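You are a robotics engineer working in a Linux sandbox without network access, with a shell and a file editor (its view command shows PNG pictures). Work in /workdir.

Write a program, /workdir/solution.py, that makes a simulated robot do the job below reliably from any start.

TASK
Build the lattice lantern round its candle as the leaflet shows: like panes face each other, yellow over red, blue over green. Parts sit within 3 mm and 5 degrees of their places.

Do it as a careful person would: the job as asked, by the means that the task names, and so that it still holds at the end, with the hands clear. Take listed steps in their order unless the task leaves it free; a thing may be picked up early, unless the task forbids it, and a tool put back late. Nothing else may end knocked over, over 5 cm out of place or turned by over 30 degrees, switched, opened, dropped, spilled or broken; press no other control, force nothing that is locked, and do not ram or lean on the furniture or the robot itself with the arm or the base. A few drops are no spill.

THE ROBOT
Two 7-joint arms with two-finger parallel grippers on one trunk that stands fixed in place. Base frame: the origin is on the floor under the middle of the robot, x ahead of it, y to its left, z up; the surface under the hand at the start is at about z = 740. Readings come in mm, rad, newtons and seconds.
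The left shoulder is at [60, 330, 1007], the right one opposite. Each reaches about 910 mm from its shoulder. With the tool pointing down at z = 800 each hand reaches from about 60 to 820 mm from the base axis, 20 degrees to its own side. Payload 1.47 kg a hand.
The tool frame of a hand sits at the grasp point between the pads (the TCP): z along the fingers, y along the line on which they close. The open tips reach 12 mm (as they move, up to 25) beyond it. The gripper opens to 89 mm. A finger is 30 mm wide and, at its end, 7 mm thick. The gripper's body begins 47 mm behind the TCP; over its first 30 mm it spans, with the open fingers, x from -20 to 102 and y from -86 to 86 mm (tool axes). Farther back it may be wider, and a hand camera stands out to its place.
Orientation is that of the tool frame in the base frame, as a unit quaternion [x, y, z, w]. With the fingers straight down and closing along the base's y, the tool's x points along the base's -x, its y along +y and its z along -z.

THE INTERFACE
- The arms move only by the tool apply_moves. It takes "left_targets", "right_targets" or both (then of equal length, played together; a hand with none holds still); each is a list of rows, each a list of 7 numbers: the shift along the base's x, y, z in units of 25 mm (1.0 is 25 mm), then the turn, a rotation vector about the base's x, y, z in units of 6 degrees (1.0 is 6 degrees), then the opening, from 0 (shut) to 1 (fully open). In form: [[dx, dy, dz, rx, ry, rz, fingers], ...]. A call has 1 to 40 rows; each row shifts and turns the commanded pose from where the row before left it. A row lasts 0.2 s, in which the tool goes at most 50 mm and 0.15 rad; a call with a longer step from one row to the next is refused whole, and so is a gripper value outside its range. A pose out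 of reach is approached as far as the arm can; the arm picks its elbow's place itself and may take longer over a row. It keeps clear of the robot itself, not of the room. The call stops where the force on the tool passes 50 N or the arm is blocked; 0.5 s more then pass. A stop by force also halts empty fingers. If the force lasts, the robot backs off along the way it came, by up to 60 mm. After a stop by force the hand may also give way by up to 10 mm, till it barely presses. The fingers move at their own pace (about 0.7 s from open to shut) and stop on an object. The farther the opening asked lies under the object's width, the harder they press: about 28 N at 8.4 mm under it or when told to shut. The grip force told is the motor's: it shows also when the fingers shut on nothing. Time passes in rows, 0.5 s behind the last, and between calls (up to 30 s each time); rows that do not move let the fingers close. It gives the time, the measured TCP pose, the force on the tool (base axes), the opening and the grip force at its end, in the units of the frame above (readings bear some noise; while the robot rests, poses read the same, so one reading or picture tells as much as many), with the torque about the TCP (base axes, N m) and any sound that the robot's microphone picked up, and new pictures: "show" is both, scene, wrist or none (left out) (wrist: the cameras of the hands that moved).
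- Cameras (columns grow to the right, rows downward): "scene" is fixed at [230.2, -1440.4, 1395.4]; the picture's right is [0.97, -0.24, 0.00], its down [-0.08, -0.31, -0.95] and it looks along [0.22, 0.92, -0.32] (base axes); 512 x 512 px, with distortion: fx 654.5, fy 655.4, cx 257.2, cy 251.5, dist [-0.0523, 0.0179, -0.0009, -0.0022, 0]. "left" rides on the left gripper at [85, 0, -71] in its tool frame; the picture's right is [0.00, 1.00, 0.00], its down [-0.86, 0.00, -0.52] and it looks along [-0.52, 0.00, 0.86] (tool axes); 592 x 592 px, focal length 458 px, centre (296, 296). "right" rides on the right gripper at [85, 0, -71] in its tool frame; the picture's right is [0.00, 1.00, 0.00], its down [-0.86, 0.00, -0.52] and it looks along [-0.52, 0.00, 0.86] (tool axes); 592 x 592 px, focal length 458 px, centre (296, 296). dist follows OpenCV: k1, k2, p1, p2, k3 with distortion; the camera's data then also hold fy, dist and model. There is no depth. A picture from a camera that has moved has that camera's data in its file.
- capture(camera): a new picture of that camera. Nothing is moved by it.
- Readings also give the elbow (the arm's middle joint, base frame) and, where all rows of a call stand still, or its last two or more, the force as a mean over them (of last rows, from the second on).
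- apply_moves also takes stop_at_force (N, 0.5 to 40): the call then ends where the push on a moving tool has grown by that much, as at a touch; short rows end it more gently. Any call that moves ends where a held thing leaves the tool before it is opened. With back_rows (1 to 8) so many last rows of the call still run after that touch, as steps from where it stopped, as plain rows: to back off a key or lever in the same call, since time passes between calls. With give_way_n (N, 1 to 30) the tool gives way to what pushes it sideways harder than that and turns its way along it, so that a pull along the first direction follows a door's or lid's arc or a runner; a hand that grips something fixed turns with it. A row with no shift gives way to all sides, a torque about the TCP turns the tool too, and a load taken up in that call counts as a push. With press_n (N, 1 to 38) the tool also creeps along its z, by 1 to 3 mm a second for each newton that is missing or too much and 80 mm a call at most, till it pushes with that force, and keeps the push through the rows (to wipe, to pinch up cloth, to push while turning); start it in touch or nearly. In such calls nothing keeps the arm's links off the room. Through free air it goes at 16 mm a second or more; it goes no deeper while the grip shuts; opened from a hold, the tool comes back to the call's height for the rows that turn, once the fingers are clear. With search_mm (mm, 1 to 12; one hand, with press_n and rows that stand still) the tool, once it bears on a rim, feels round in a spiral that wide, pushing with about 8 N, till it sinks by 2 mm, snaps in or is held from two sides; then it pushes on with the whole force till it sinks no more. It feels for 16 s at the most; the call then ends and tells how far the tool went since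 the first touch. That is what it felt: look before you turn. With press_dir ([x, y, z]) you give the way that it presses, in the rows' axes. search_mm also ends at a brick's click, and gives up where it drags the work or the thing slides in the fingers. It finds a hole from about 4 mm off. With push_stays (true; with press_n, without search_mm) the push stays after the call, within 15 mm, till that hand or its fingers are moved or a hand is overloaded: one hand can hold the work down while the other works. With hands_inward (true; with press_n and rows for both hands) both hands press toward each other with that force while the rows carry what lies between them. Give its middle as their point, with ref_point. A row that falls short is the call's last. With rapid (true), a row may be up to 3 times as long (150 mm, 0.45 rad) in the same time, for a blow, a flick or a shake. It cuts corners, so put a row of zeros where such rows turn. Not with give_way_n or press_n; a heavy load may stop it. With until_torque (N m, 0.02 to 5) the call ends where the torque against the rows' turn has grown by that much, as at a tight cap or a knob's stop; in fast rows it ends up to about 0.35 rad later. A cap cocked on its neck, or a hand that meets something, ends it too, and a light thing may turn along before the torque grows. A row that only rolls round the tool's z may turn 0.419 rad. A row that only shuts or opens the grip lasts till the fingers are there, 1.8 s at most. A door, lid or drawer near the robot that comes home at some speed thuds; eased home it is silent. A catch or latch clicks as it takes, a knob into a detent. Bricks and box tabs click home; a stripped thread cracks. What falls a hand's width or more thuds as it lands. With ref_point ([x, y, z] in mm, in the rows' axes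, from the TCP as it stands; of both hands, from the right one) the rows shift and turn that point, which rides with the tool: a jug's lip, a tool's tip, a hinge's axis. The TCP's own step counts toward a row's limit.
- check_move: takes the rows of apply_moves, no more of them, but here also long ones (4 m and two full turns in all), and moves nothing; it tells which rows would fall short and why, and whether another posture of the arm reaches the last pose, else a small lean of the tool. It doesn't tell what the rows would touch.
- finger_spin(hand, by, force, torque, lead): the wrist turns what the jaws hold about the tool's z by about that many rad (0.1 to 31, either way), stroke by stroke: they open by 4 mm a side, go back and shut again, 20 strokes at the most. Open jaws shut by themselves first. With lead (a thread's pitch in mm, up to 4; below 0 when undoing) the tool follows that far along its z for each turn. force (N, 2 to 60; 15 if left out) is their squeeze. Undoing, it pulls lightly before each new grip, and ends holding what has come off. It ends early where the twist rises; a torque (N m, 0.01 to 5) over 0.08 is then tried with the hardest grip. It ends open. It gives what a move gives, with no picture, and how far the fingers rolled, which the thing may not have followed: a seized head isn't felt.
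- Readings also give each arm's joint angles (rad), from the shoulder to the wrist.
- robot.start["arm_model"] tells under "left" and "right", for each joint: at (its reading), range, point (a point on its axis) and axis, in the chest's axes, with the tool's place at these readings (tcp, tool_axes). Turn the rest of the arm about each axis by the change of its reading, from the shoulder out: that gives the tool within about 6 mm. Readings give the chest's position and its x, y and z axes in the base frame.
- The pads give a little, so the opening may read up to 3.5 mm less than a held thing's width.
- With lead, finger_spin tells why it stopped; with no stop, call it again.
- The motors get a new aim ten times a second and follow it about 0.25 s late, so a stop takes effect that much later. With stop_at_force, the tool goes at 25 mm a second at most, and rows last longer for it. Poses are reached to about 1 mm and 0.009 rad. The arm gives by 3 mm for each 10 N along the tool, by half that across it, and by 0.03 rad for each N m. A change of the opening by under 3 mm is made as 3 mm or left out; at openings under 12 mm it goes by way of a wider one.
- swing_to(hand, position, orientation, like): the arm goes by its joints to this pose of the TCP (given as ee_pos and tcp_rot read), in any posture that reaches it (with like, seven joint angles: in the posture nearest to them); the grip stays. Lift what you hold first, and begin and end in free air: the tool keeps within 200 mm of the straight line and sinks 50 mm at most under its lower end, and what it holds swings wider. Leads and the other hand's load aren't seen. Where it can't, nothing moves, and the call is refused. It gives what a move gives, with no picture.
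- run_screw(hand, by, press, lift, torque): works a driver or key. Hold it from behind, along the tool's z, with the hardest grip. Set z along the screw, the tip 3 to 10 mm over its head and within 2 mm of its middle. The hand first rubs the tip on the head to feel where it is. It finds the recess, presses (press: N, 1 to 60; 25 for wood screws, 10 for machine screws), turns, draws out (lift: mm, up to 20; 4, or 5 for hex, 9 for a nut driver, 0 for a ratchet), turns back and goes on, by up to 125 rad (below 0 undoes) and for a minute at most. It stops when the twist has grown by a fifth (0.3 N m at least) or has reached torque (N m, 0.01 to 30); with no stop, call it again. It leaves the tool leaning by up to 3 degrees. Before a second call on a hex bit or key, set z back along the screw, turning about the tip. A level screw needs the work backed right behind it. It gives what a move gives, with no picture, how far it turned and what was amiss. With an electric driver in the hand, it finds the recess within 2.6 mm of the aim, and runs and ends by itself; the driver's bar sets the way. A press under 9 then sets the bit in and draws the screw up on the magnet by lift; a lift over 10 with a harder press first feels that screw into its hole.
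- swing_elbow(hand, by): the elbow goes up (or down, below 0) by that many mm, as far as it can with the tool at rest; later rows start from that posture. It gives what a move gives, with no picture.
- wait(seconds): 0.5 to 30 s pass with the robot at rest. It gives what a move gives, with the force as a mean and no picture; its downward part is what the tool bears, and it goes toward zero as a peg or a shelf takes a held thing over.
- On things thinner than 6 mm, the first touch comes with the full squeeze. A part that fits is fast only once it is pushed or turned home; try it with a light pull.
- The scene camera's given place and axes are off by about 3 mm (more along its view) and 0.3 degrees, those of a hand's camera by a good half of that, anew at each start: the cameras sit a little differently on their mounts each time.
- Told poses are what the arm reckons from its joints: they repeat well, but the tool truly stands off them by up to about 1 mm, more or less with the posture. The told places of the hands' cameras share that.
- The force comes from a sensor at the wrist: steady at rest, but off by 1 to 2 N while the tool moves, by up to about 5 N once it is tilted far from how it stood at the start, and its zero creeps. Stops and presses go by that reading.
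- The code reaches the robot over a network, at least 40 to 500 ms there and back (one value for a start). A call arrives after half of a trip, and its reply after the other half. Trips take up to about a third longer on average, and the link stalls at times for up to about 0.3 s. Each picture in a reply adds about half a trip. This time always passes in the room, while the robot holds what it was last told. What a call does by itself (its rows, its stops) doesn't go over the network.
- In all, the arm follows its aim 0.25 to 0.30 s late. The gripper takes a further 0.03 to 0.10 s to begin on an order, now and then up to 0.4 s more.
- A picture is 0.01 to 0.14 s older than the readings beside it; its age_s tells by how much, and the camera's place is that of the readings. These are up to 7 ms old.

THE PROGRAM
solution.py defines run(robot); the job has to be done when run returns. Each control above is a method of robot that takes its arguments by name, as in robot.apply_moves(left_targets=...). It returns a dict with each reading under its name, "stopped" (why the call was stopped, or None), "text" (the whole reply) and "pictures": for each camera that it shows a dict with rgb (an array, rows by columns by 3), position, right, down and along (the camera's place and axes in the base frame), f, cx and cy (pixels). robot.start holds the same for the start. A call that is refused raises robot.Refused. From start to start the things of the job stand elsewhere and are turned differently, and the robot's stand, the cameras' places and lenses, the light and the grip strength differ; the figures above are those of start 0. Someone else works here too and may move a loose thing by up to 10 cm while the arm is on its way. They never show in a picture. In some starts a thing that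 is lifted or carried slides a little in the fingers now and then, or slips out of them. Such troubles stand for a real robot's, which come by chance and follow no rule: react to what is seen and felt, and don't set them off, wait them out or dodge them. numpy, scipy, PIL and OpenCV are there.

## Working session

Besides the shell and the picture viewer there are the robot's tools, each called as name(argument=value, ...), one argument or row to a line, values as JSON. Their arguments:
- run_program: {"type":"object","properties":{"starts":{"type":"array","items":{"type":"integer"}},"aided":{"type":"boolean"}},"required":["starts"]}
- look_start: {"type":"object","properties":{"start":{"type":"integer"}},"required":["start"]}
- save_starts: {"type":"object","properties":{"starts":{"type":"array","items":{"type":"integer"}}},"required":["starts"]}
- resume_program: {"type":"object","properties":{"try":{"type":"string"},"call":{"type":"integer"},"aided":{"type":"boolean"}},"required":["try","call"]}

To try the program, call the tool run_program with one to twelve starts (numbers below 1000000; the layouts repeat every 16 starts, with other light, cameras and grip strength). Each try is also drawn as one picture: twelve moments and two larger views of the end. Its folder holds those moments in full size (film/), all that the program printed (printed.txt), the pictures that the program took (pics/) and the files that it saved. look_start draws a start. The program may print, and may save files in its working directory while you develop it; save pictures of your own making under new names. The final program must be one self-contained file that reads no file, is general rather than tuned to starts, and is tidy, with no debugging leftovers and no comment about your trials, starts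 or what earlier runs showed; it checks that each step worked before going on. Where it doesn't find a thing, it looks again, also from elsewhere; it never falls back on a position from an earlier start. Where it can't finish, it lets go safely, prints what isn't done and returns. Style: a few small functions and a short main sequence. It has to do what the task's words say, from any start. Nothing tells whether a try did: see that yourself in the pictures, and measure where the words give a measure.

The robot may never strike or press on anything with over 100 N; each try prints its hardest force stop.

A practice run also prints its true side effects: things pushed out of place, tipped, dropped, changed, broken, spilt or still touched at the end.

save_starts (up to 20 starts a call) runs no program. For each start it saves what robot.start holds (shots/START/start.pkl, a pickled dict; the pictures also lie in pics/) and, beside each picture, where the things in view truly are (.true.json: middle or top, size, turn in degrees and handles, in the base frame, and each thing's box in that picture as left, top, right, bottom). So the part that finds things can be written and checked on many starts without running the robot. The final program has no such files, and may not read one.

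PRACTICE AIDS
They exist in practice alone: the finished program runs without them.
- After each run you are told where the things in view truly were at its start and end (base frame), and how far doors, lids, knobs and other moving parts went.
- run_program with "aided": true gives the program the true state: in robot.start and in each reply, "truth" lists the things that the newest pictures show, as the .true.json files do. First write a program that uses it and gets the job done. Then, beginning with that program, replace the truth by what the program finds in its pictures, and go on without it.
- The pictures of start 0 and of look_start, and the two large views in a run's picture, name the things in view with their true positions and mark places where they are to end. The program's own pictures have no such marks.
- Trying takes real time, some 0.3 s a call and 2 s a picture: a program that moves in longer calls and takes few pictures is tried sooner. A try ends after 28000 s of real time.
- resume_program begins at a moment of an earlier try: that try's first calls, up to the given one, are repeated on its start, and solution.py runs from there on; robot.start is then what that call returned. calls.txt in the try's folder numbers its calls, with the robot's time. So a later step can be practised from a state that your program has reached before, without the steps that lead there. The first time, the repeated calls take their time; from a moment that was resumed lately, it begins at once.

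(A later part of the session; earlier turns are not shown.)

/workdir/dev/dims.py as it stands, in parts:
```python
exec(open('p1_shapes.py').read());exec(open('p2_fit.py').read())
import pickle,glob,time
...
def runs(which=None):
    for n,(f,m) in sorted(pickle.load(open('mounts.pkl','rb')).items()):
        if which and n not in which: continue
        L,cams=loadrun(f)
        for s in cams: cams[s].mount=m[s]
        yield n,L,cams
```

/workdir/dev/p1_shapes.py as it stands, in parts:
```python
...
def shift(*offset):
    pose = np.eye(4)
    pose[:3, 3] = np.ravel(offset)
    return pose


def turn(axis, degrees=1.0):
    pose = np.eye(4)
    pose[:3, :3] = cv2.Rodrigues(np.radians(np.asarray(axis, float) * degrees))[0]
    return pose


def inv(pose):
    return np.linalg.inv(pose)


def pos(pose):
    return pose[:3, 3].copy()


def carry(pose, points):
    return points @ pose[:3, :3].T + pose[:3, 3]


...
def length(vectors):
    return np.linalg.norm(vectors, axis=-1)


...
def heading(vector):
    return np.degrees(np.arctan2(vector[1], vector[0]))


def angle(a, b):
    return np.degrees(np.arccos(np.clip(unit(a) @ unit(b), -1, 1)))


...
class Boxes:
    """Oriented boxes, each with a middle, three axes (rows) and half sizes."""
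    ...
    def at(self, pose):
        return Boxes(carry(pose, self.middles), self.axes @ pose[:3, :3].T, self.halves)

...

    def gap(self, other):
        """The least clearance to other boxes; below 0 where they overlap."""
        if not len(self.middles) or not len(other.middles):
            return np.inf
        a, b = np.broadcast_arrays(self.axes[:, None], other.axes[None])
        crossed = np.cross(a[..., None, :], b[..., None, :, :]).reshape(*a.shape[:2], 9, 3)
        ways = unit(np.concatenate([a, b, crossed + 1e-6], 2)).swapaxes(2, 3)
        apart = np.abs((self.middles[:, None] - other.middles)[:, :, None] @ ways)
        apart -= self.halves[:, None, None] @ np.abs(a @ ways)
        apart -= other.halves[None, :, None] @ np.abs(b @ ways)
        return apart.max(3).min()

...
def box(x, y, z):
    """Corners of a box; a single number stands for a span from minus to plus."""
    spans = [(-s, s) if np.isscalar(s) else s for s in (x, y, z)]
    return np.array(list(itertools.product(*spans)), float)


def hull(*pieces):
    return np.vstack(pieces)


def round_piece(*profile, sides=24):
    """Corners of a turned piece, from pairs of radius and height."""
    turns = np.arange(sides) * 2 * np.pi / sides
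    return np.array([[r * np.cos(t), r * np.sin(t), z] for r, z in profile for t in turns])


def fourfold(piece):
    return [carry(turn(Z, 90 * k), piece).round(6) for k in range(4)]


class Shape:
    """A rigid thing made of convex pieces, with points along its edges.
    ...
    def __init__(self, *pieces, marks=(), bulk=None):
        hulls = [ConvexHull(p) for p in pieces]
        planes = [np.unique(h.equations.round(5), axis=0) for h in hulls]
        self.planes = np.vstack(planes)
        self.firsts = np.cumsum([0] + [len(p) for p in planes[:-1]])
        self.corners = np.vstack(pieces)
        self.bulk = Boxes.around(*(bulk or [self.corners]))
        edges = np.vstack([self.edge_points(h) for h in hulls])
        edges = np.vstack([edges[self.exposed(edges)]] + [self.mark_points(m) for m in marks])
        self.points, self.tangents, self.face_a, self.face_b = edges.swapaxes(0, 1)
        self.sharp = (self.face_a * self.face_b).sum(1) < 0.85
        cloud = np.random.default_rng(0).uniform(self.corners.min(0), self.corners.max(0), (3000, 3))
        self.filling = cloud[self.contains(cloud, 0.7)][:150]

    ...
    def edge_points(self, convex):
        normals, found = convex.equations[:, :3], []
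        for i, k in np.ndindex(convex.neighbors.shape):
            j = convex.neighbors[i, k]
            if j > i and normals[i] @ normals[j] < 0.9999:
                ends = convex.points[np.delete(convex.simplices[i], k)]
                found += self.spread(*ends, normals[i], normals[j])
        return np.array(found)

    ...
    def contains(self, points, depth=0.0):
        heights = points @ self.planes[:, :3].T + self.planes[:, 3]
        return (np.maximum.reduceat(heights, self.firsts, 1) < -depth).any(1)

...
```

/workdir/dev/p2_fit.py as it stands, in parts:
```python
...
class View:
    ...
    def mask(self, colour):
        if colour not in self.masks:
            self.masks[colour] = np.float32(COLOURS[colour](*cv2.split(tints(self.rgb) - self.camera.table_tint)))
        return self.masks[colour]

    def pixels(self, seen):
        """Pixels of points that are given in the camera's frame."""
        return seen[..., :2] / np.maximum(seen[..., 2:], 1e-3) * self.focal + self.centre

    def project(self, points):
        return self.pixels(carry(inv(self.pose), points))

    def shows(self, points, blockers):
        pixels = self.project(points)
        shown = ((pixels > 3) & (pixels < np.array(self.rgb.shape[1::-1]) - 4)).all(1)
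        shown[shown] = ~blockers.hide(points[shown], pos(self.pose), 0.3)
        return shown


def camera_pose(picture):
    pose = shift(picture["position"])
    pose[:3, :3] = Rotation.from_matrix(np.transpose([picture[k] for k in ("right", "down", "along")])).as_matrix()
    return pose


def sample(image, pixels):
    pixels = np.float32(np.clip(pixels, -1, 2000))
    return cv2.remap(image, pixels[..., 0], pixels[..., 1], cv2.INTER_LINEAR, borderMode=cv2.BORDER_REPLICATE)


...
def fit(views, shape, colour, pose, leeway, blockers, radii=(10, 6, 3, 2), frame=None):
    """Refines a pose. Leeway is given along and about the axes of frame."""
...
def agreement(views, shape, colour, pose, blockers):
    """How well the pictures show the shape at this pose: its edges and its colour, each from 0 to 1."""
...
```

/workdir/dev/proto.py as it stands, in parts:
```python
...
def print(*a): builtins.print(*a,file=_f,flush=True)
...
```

View /workdir/pics/a.png

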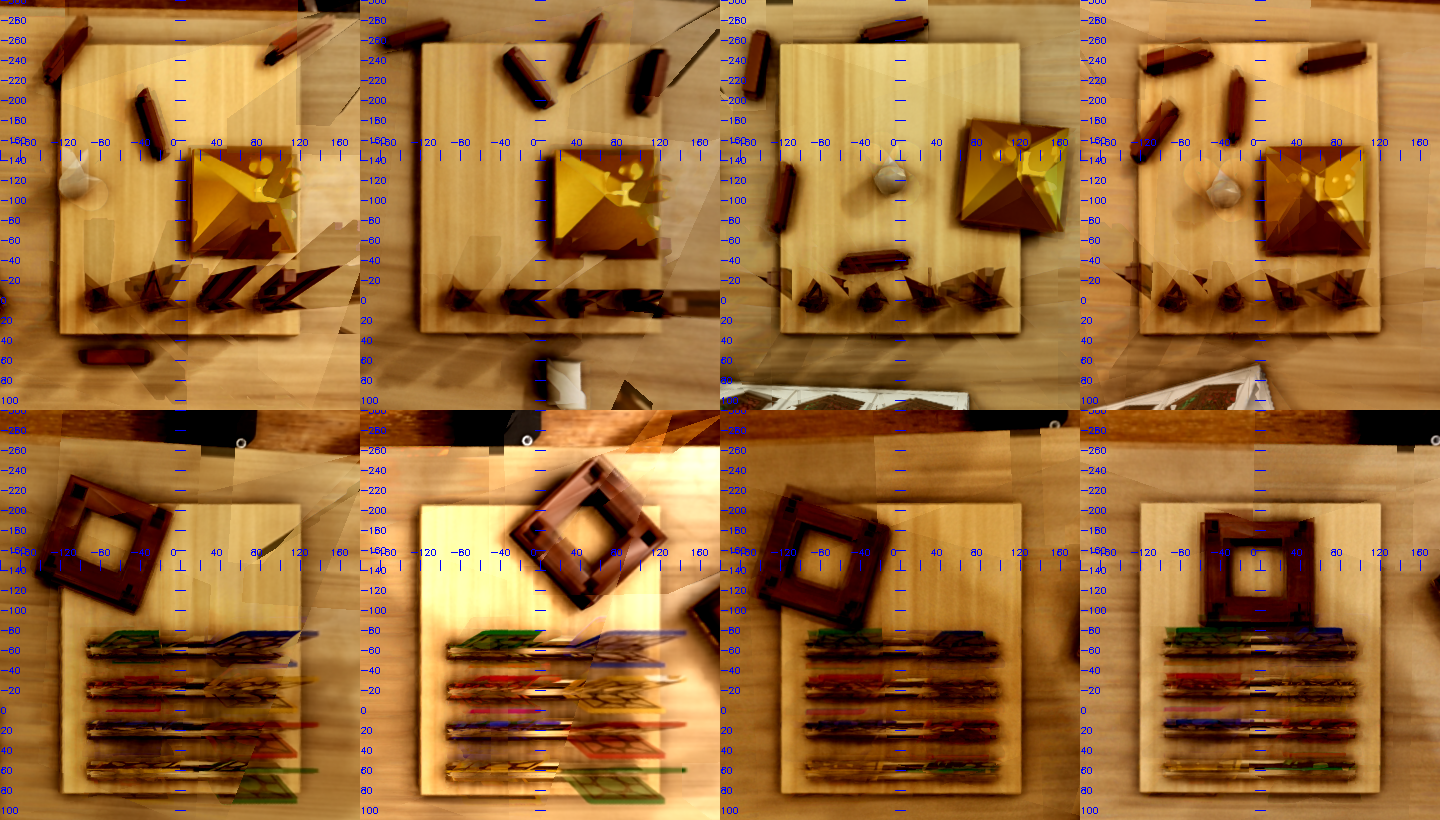

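```bash
cd /workdir/dev
cat > p3_parts.py <<'EOF'
# ----------------------------------------------------------------- the parts

TABLE = 740.0
BOARD = TABLE + 10
PITCH = 40.0
UPRIGHT, ON_SIDE = np.eye(4), turn(X, 90)


def square(half, x, y, z):
    return np.array([[1, 1, 0], [-1, 1, 0], [-1, -1, 0], [1, -1, 0]]) * half + [x, y, z]


def spins(count, flips=False):
    return [turn(Z, 360 * k / count) @ turn(X, 180 * f) for f in range(1 + flips) for k in range(count)]


@dataclass(eq=False)
class Kind:
    """A kind of part.

    Rests are the ways it may lie: how it is turned, how much of a turn about the
    vertical tells its poses apart, and at which share of its height it shows best.
    Likenesses are the turns that leave it as it is.
    """
    name: str
    colour: str
    shape: Shape
    rests: list
    likenesses: list


def base_shape():
    block, ring = box(62, 62, (-24.5, 0)), round_piece((19.5, 0), (19.5, 9))
    return Shape(block, box(64, 64, (-28, -24.51)), ring, marks=fourfold(square(5.3, PITCH, PITCH, 0.05)),
                 bulk=[box(63, 63, (-28, 0)), ring])


def post_shape():
    core = hull(box(5, 5, 65.5), box(3.7, 3.7, 68.5))
    corner = hull(box((2.5, 10), (2.5, 10), (-52, 53)), box((4.2, 10), (4.2, 10), (-55.5, 56.5)))
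    return Shape(core, *fourfold(corner), bulk=[core, box(10, 10, (-55.5, 56.5))])


def frame_shape(o=52, i=27, h=7, s=5.3):
    bars = fourfold(box((-o, i), (i, o), h))
    return Shape(*bars, marks=fourfold(square(s, PITCH, PITCH, h + 0.05)), bulk=bars)


def roof_shape(w=50, e=3, p=9, t=8, th=22, kr=9, k0=28, k1=40, k2=44, nr=5):
    plug, slopes = box(26, 26, (-p, 0)), hull(box(w, w, (0, e)), box(t, t, (0, th)))
    knob = round_piece((kr, k0), (kr, k1), (kr * .55, k2), sides=16)
    return Shape(plug, slopes, round_piece((nr, th), (nr, k0), sides=8), knob,
                 bulk=[plug, box(w, w, (0, 8)), box(39, 39, (8, 15)), box(24, 24, (15, th)), knob])


def candle_shape(r=15, h=22.5, c=1):
    return Shape(round_piece((r, -h), (r, h - c), (r - c, h)))


PANE_SHAPE = Shape(hull(box(34.5, 2, 22), box(32.5, 2, 24)))
RAIL_SHAPE = Shape(box(28.5, 6, 7), hull(box(34.5, 2, 5), box(32.5, 2, 6.9)))

BASE = Kind("base", "wood", base_shape(), [(UPRIGHT, 90, 0.6)], spins(4))
CANDLE = Kind("candle", "white", candle_shape(), [(UPRIGHT, 1, 0.97), (ON_SIDE, 180, 0.6)], spins(1))
POST = Kind("post", "wood", post_shape(), [(UPRIGHT, 90, 0.7), (ON_SIDE, 180, 0.8)], spins(4, True))
RAIL = Kind("rail", "wood", RAIL_SHAPE, [(UPRIGHT, 180, 0.6)], spins(2, True))
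FRAME = Kind("top frame", "wood", frame_shape(), [(UPRIGHT, 90, 0.9)], spins(4, True))
ROOF = Kind("roof", "yellow", roof_shape(), [(UPRIGHT, 90, 0.22)], spins(4))
RED, GREEN, BLUE, YELLOW = PANES = [
    Kind(f"{colour} pane", colour, PANE_SHAPE, [(UPRIGHT, 180, 0.95), (ON_SIDE, 180, 0.9)], spins(2, True))
    for colour in ("red", "green", "blue", "yellow")]


@dataclass(eq=False)
class Part:
    kind: Kind
    pose: np.ndarray

    @property
    def bulk(self):
        return self.kind.shape.bulk.at(self.pose)


def bulk_of(parts):
    return sum((part.bulk for part in parts), Boxes())


EOF
cat > p4_find.py <<'EOF'
# ------------------------------------------------------------ finding things

CELL = 2.0
MAP_CORNER, MAP_SIZE = np.array([220.0, -700.0]), (380, 700)


def colour_map(views, colour, height, blockers):
    """How well the pictures agree, for each cell of a level plane, that the colour is there."""
    plane = np.array([[CELL, 0, MAP_CORNER[0]], [0, CELL, MAP_CORNER[1]], [0, 0, height], [0, 0, 1]])
    sums = 0
    for view in views:
        lens = np.array([[view.focal, 0, view.centre[0], 0], [0, view.focal, view.centre[1], 0], [0, 0, 1, 0]])
        free = view.uncovered(blockers + view.hands)
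        sums = sums + cv2.warpPerspective(np.dstack([view.mask(colour) * free, free]), lens @ inv(view.pose) @ plane,
                                          MAP_SIZE, flags=cv2.INTER_LINEAR | cv2.WARP_INVERSE_MAP)
    return (sums[..., 0] / (sums[..., 1] + 0.5)) ** 2


def stencil(shape, pose, height):
    """The shape's section at a height, less a border round it."""
    reach = int(length(shape.corners).max() / CELL) + 6
    y, x = np.mgrid[-reach:reach + 1, -reach:reach + 1] * CELL
    cells = np.column_stack([x.ravel(), y.ravel(), np.full(x.size, height)])
    inside = np.float32(shape.contains(carry(inv(pose), cells), -0.8)).reshape(x.shape)
    border = cv2.dilate(inside, np.ones((11, 11))) - cv2.dilate(inside, np.ones((3, 3)))
    return inside / inside.sum() - border / border.sum()


def guesses(views, kind, count, blockers, ground):
    """The likeliest poses of a kind of part that rests near the given height."""
    for rest, period, share in kind.rests:
        heights = carry(rest, kind.shape.corners)[:, 2]
        rest, level = shift(0, 0, ground - heights.min()) @ rest, ground + share * np.ptp(heights)
        votes = colour_map(views, kind.colour, level, blockers)
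        poses = [turn(Z, yaw) @ rest for yaw in range(0, period, 6)]
        scores = np.array([cv2.filter2D(votes, -1, stencil(kind.shape, pose, level)) for pose in poses])
        best = scores.max(0)
        for _ in range(count):
            _, score, _, cell = cv2.minMaxLoc(best)
            if score > 0.08:
                yield shift(*(MAP_CORNER + CELL * np.array(cell)), 0) @ poses[scores[:, cell[1], cell[0]].argmax()], score
            cv2.circle(best, cell, 12, 0, -1)


EOF
python3 - <<'EOF'
s=open('p2_fit.py').read()
s=s.replace('''        return shown

''','''        return shown

    def uncovered(self, boxes):
        """A mask of the pixels that none of the boxes falls on."""
        free = np.ones(self.rgb.shape[:2], np.float32)
        for corners in carry(inv(self.pose), boxes.corners()):
            if corners[:, 2].min() > 1:
                cv2.fillConvexPoly(free, cv2.convexHull(np.int32(self.pixels(corners))), 0)
        return free

''')
open('p2_fit.py','w').write(s)
s=open('p1_shapes.py').read()
s=s.replace('''    def gap(self, other):''','''    def corners(self):
        return self.middles[:, None] + (box(1, 1, 1) * self.halves[:, None]) @ self.axes

    def gap(self, other):''')
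open('p1_shapes.py','w').write(s)
s=open('dims.py').read()
s=s.replace("exec(open('p2_fit.py').read())","exec(open('p2_fit.py').read());exec(open('p3_parts.py').read());exec(open('p4_find.py').read())")
open('dims.py','w').write(s)
EOF
cat > t.py <<'EOF'
from dims import *
import sys
out={}
for n,L,cams in runs():
    V=[e['view'] for e in L if e['tag'] in('survey',)];print('==',n,end=' ')
    for kind,cnt in((BASE,1),(FRAME,1),(ROOF,1),(CANDLE,1)):
        t=time.time();res=[]
        for g,sc in guesses(V,kind,cnt+2,Boxes(),747):
            U=[v for v in V if v.shows(pos(g)[None],v.hands)[0]]
            p=fit(U,kind.shape,kind.colour,g,[5,5,5,3,3,5],Boxes())
            a=agreement(U,kind.shape,kind.colour,p,Boxes());res.append((a[0]*a[1],sc,a,p))
        res.sort(key=lambda r:-r[0]);out[n,kind.name]=res[0][3]
        print('\n ',kind.name[:5],pos(res[0][3]).round(0),round(angle(res[0][3][:3,2],Z)),*[np.round([r[1],*r[2]],2) for r in res[:2]],end='')
    print()
pickle.dump(out,open('found.pkl','wb'))
EOF
time python3 t.py
```

```text
== 1 
  base [614. 154. 768.] 0 [0.62 0.61 0.88] [0.36 0.38 0.86]
  top f [ 426. -245.  758.] 0 [0.76 0.73 0.98] [0.3  0.39 0.9 ]
  roof [514. 472. 760.] 1 [0.36 0.56 0.7 ] [0.3  0.3  0.67]
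  candl [497. 310. 772.] 0 [0.75 0.67 0.64] [0.41 0.43 0.87]
== 2 
  base [631. -21. 769.] 0 [0.57 0.65 0.9 ] [0.41 0.42 0.89]
  top f [ 481. -214.  759.] 0 [0.76 0.7  0.99] [0.29 0.44 0.92]
  roof [604. 389. 759.] 1 [0.33 0.58 0.67] [0.25 0.2  0.64]
  candl [871. -97. 762.] 90 [0.33 0.46 0.94] [0.66 0.65 0.6 ]
== 3 
  base [644.  -5. 767.] 0 [0.56 0.51 0.89] [0.35 0.35 0.84]
  top f [ 530. -374.  758.] 2 [0.75 0.72 0.98] [0.33 0.4  0.96]
  roof [592. 395. 757.] 4 [0.23 0.34 0.53] [0.2  0.23 0.58]
  candl [ 914. -109.  766.] 88 [0.32 0.52 0.96] [0.61 0.55 0.56]
== 4 
  base [494. 139. 768.] 0 [0.53 0.61 0.82] [0.34 0.34 0.69]
  top f [411. -61. 758.] 1 [0.61 0.8  0.95] [0.27 0.42 0.84]
  roof [534. 508. 760.] 1 [0.4  0.57 0.76] [0.3  0.23 0.75]
  candl [732.  -2. 755.] 92 [0.38 0.46 0.86] [0.4  0.44 0.86]
== 5 
  base [513. -13. 770.] 0 [0.56 0.59 0.85] [0.38 0.39 0.59]
  top f [ 448. -347.  760.] 1 [0.7  0.76 0.95] [0.29 0.43 0.9 ]
  roof [501. 376. 759.] 1 [0.51 0.61 0.82] [0.34 0.36 0.79]
  candl [502. 256. 773.] 0 [0.69 0.65 0.57] [0.36 0.35 0.82]
== 6 
  base [614. -38. 768.] 0 [0.58 0.61 0.9 ] [0.34 0.39 0.88]
  top f [ 384. -449.  756.] 1 [0.59 0.79 0.96] [0.29 0.43 0.92]
  roof [526. 271. 759.] 0 [0.4  0.63 0.69] [0.34 0.39 0.67]
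  candl [377. 373. 754.] 91 [0.62 0.63 0.73] [0.36 0.42 0.83]
== 8 
  base [586.  66. 768.] 0 [0.57 0.65 0.89] [0.38 0.4  0.85]
  top f [ 561. -241.  758.] 0 [0.8  0.74 0.99] [0.31 0.46 0.92]
  roof [637. 409. 759.] 1 [0.36 0.59 0.67] [0.32 0.31 0.74]
  candl [911. 136. 756.] 88 [0.4  0.53 0.9 ] [0.43 0.39 0.83]
== 11 
  base [612.  30. 768.] 0 [0.57 0.65 0.91] [0.36 0.42 0.87]
  top f [ 511. -331.  756.] 1 [0.72 0.69 0.98] [0.31 0.43 0.95]
  roof [582. 395. 759.] 1 [0.36 0.58 0.68] [0.3  0.26 0.71]
  candl [548. 242. 773.] 0 [0.74 0.66 0.61] [0.37 0.35 0.99]
== 13 
  base [468. -24. 768.] 0 [0.56 0.62 0.9 ] [0.37 0.4  0.62]
  top f [ 451. -289.  759.] 1 [0.75 0.72 0.97] [0.31 0.45 0.94]
  roof [521. 312. 760.] 1 [0.36 0.57 0.66] [0.26 0.33 0.65]
  candl [801.  92. 767.] 90 [0.29 0.44 0.81] [0.7  0.58 0.58]
real	0m17.931s
user	0m22.256s
sys	0m0.977s
```

View /workdir/pics/a.jpg

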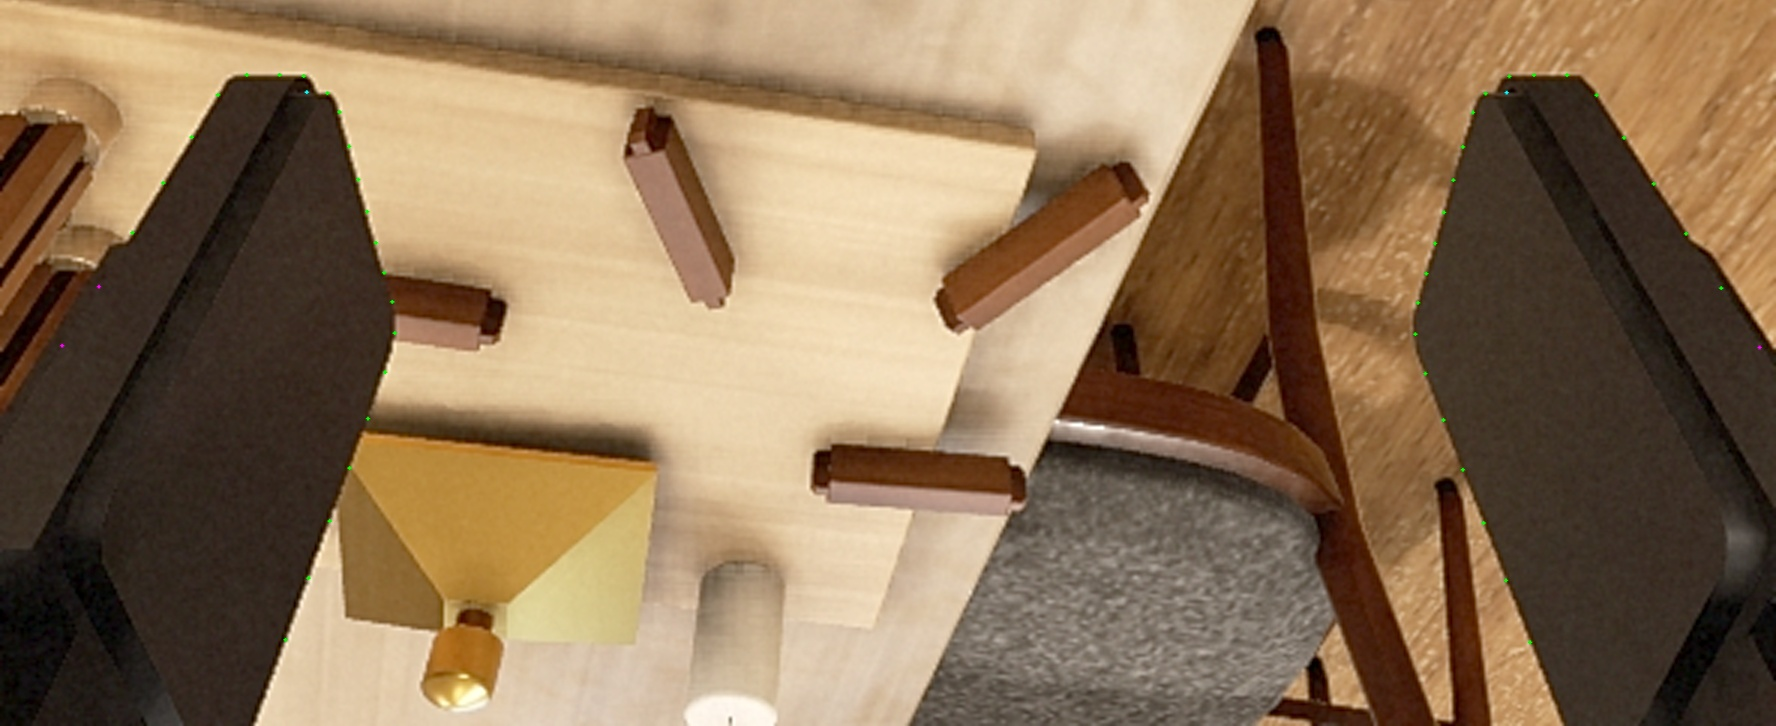

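```bash
cd /workdir/dev; sed -i 's/        return np.array(found)/        return np.reshape(found, (-1, 4, 3))/' p1_shapes.py; sed -i "s/if a=='p':continue/if a=='p' or (a in 's t c nr' and st>1):continue/" t.py; export OPENBLAS_NUM_THREADS=1; time python3 t.py
```

```text
top frame {'o': 53, 'i': 28, 'h': 6.5, 's': 4.8} 0.4201975884116477 [np.float64(756.8), np.float64(758.5), np.float64(758.7), np.float64(755.7), np.float64(757.8), np.float64(758.0)]
roof {'w': 49.5, 'e': 5, 'p': 9, 't': 8.5, 'th': 22, 'kr': 9, 'k0': 26, 'k1': 45.0, 'k2': 42, 'nr': 2.5} 0.23476858136866774 [np.float64(757.9), np.float64(757.6), np.float64(759.2), np.float64(757.9), np.float64(758.7), np.float64(758.1)]
candle {'r': 15, 'h': 22.5, 'c': 2} 0.3252556152175458 [np.float64(773.8), np.float64(774.2), np.float64(754.8), np.float64(773.8)]
real	0m23.543s
user	0m22.519s
sys	0m0.958s
```

View /workdir/pics/a.jpg

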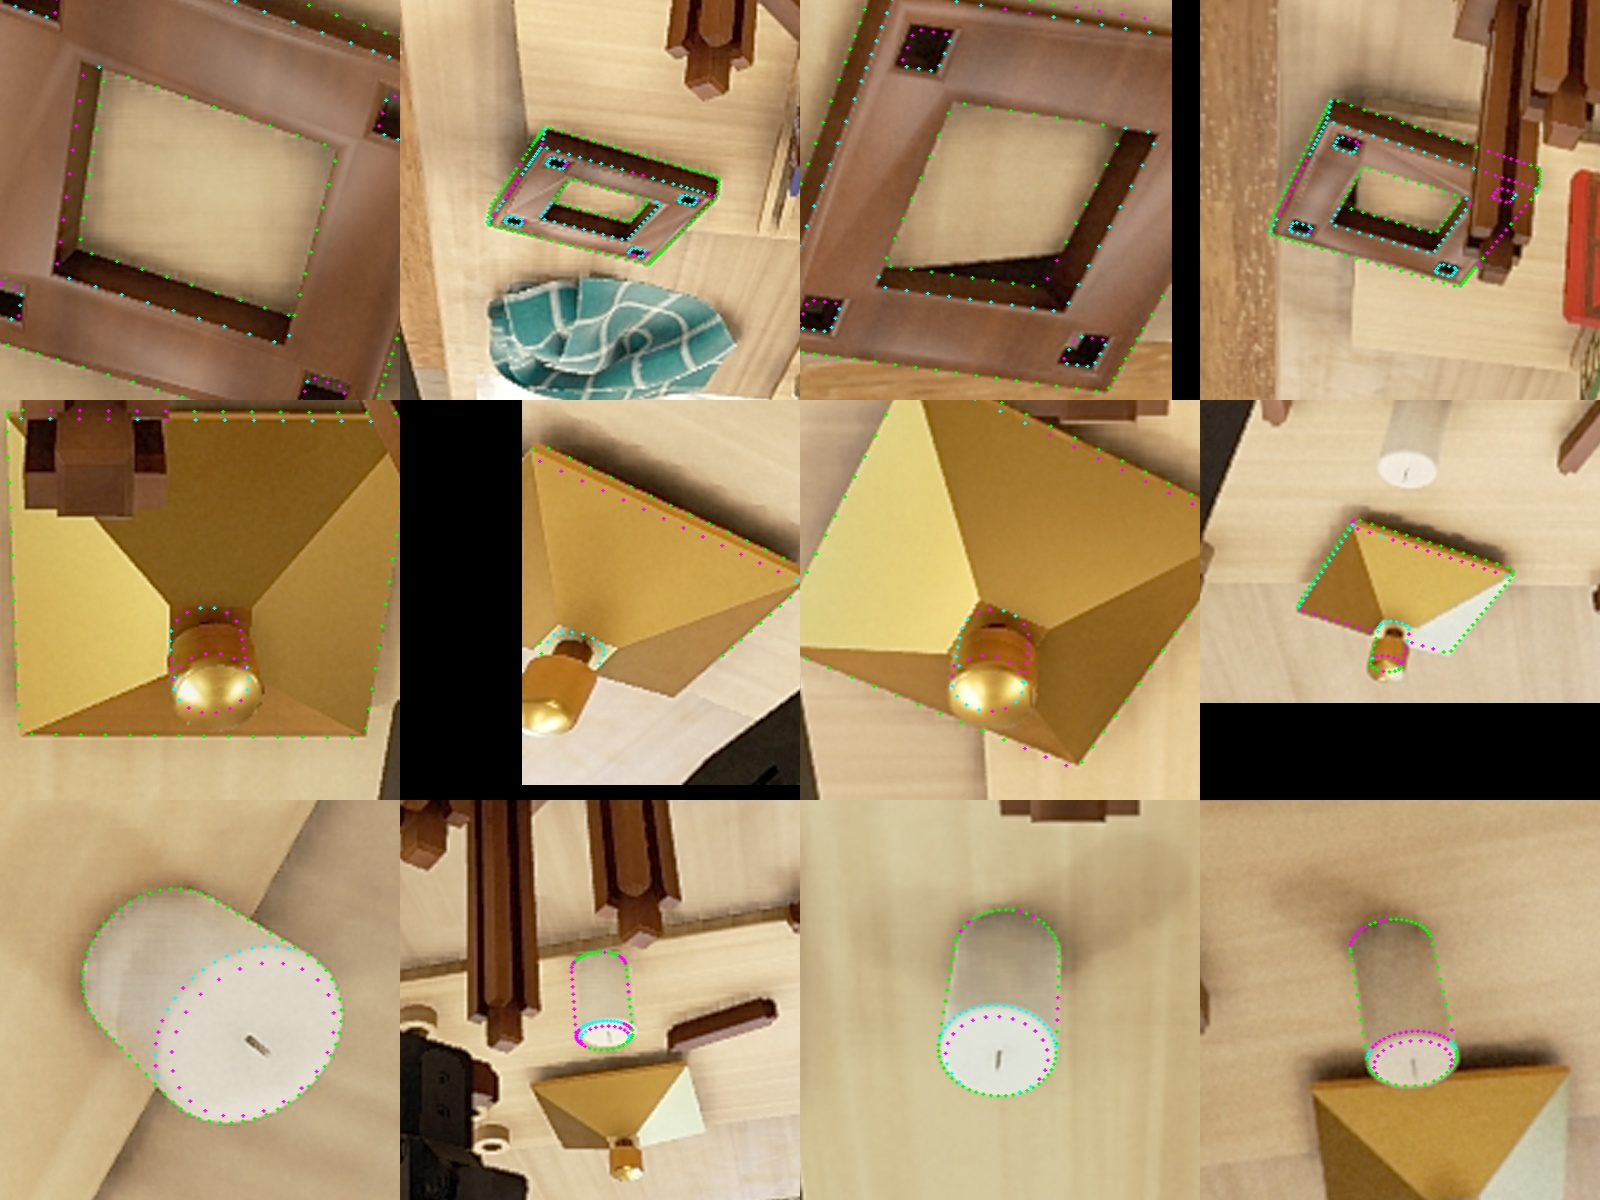

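```bash
cd /workdir/dev; sed -i 's/sum(1) < 0.85/sum(1) < 0.9/' p1_shapes.py
python3 - <<'EOF'
s=open('p3_parts.py').read()
s=s.replace("def frame_shape(o=52, i=27, h=7, s=5.3):\n    bars = fourfold(box((-o, i), (i, o), h))","def frame_shape(o=53, i=28, h=7, s=5.3, c=1.5):\n    bars = fourfold(hull(box((-o, i), (i, o), (-h, h - c)), box((c - o, i), (i, o - c), h)))")
s=s.replace("w=50, e=3, p=9, t=8, th=22, kr=9, k0=28, k1=40, k2=44, nr=5","w=50, e=3, p=9, t=8, th=23, kr=9, k0=31, k1=47, k2=51, nr=4").replace("sides=8","sides=16")
s=s.replace("def candle_shape(r=15, h=22.5, c=1):\n    return Shape(round_piece((r, -h), (r, h - c), (r - c, h)))","def candle_shape(r=15, h=22):\n    return Shape(round_piece((r, -h), (r, h)))")
open('p3_parts.py','w').write(s)
EOF
sed -i 's/for st in(2,2,1,1,.5,.5)/for st in(1,1,1,.5,.5,.25)/; s/np.vstack(ims))/np.vstack(ims[:2]))/' t.py; export OPENBLAS_NUM_THREADS=1; python3 t.py
cat > t2.py <<'EOF'
from dims import *
def leaflet(V):
    m=sum(colour_map(V,c,TABLE+8,Boxes()) for c in ('white',))
    m=cv2.morphologyEx(np.uint8(m>.3),cv2.MORPH_OPEN,np.ones((3,3)))
    n,lab,st,_=cv2.connectedComponentsWithStats(m);k=1+st[1:,3].argmax();m=lab==k
    ys=np.flatnonzero(m.any(1));P=MAP_CORNER+CELL*np.c_[m[ys].argmax(1),ys]
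    H=P[ConvexHull(P).vertices];E=np.roll(H,-1,0)-H;i=E[:,1].argmin()
    return H[i]+E[i]/2,length(E[i]),heading(E[i])+90
for n,L,cams in runs():
    V=[e['view'] for e in L if e['tag']=='survey'];c,w,yaw=leaflet(V);F=shift(*c,748)@turn(Z,yaw)
    V=[e['view'] for e in L if e['tag'] in('survey','cal')];res=[]
    for b in range(10,50,2):
        a,bb=np.mgrid[10:160:2,-190:190:2];g=carry(F@turn(Y,b),np.stack([0*a,bb,a],-1).reshape(-1,3).astype(float))
        S=np.array([np.where(v.shows(g,v.hands),sample(v.mask('white'),v.project(g).reshape(*a.shape,2)).ravel(),np.nan) for v in V])
        res.append((np.nanmean(np.nanvar(S,0,ddof=1)),b))
    print(n,c,round(w),round(yaw,1),min(res))
EOF
python3 t2.py 2>/dev/null
```

```text
top frame {'o': 53, 'i': 28, 'h': 6.5, 's': 5.8, 'c': 0.25} 0.3599734952100032 [np.float64(757.0), np.float64(758.6), np.float64(758.9), np.float64(755.8), np.float64(758.0), np.float64(758.1)]
roof {'w': 50, 'e': 3, 'p': 9, 't': 8.5, 'th': 23, 'kr': 9, 'k0': 29, 'k1': 48, 'k2': 49.0, 'nr': 5.0} 0.22229060414114926 [np.float64(759.3), np.float64(758.9), np.float64(759.9), np.float64(759.0), np.float64(760.2), np.float64(759.3)]
candle {'r': 15, 'h': 21.25} 0.3989681180800343 [np.float64(773.1), np.float64(773.6), np.float64(754.8), np.float64(773.1)]
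1 [756. 241.] 236 7.8 (np.float32(0.034116007), 32)
2 [851.  14.] 309 4.8 (np.float32(0.011400878), 32)
3 [835. 133.] 132 16.8 (np.float32(0.076607056), 32)
4 [798. 192.] 355 -11.1 (np.float32(0.14126772), 10)
5 [745. 218.] 167 -11.7 (np.float32(0.1292305), 20)
6 [771.  13.] 157 11.0 (np.float32(0.041939966), 30)
8 [895. 195.] 158 3.6 (np.float32(0.014703571), 34)
11 [843.  73.] 398 -0.3 (np.float32(0.023212332), 30)
13 [775. -11.] 247 18.4 (np.float32(0.07343262), 32)
```

View /workdir/pics/a.jpg

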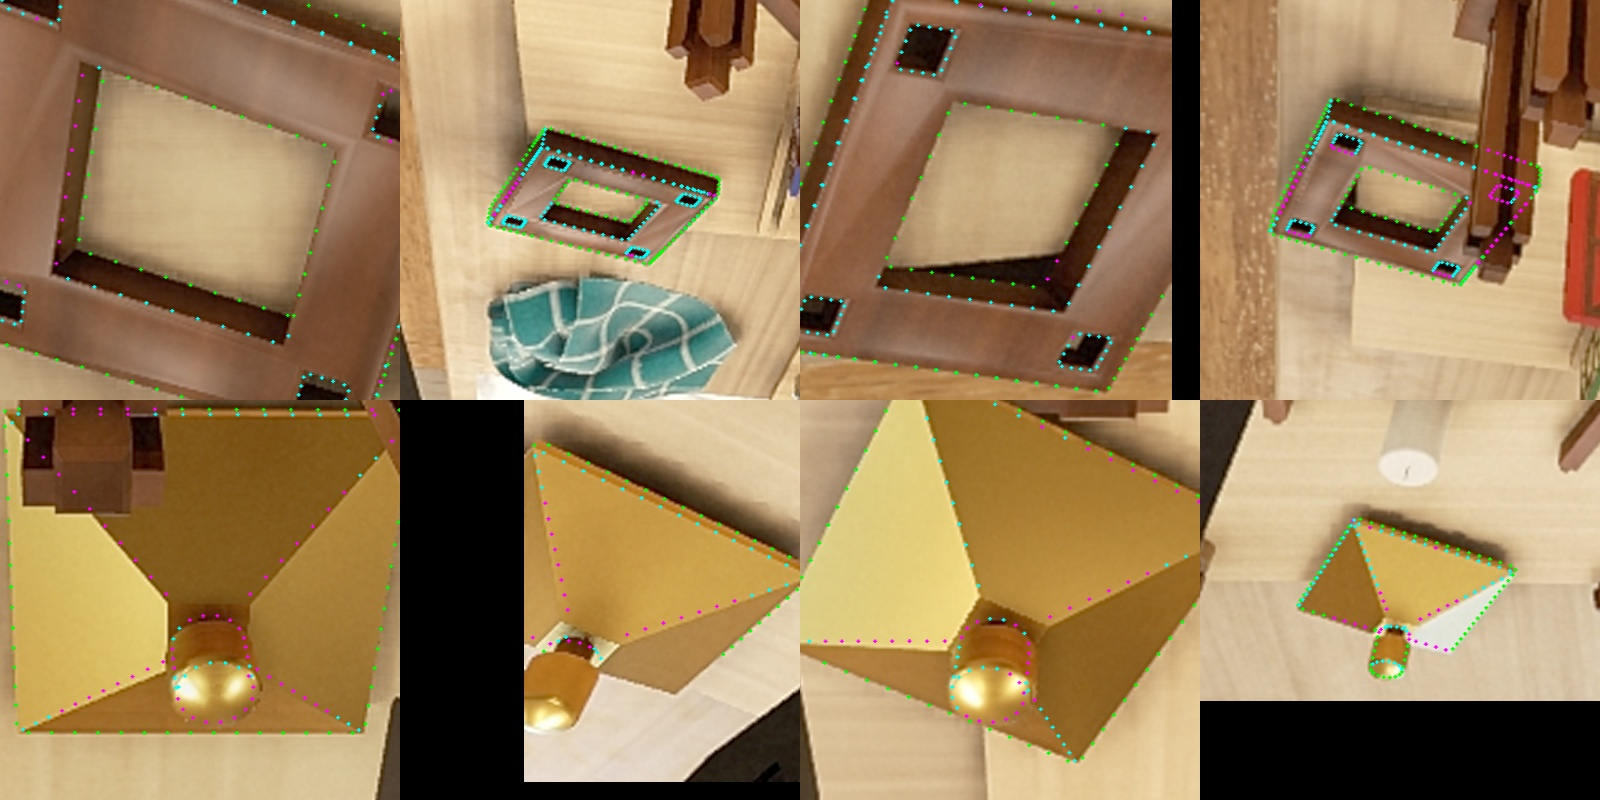

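```bash
cd /workdir/dev; sed -i 's/t=8, th=23, kr=9, k0=31, k1=47, k2=51, nr=4/t=9, th=27, kr=9.5, k0=32, k1=48, k2=52, nr=5/' p3_parts.py; sed -i "s/(('top frame',frame_shape,'wood'),('roof',roof_shape,'yellow'),('candle',candle_shape,'white'))/(('roof',roof_shape,'yellow'),)/" t.py;  OPENBLAS_NUM_THREADS=1 python3 t.py
```

```text
roof {'w': 50, 'e': 2.25, 'p': 9, 't': 7, 'th': 27.5, 'kr': 10.5, 'k0': 33, 'k1': 47, 'k2': 52, 'nr': 5.25} 0.22387519073909173 [np.float64(759.8), np.float64(759.3), np.float64(759.9), np.float64(759.4), np.float64(759.6), np.float64(759.7)]
```

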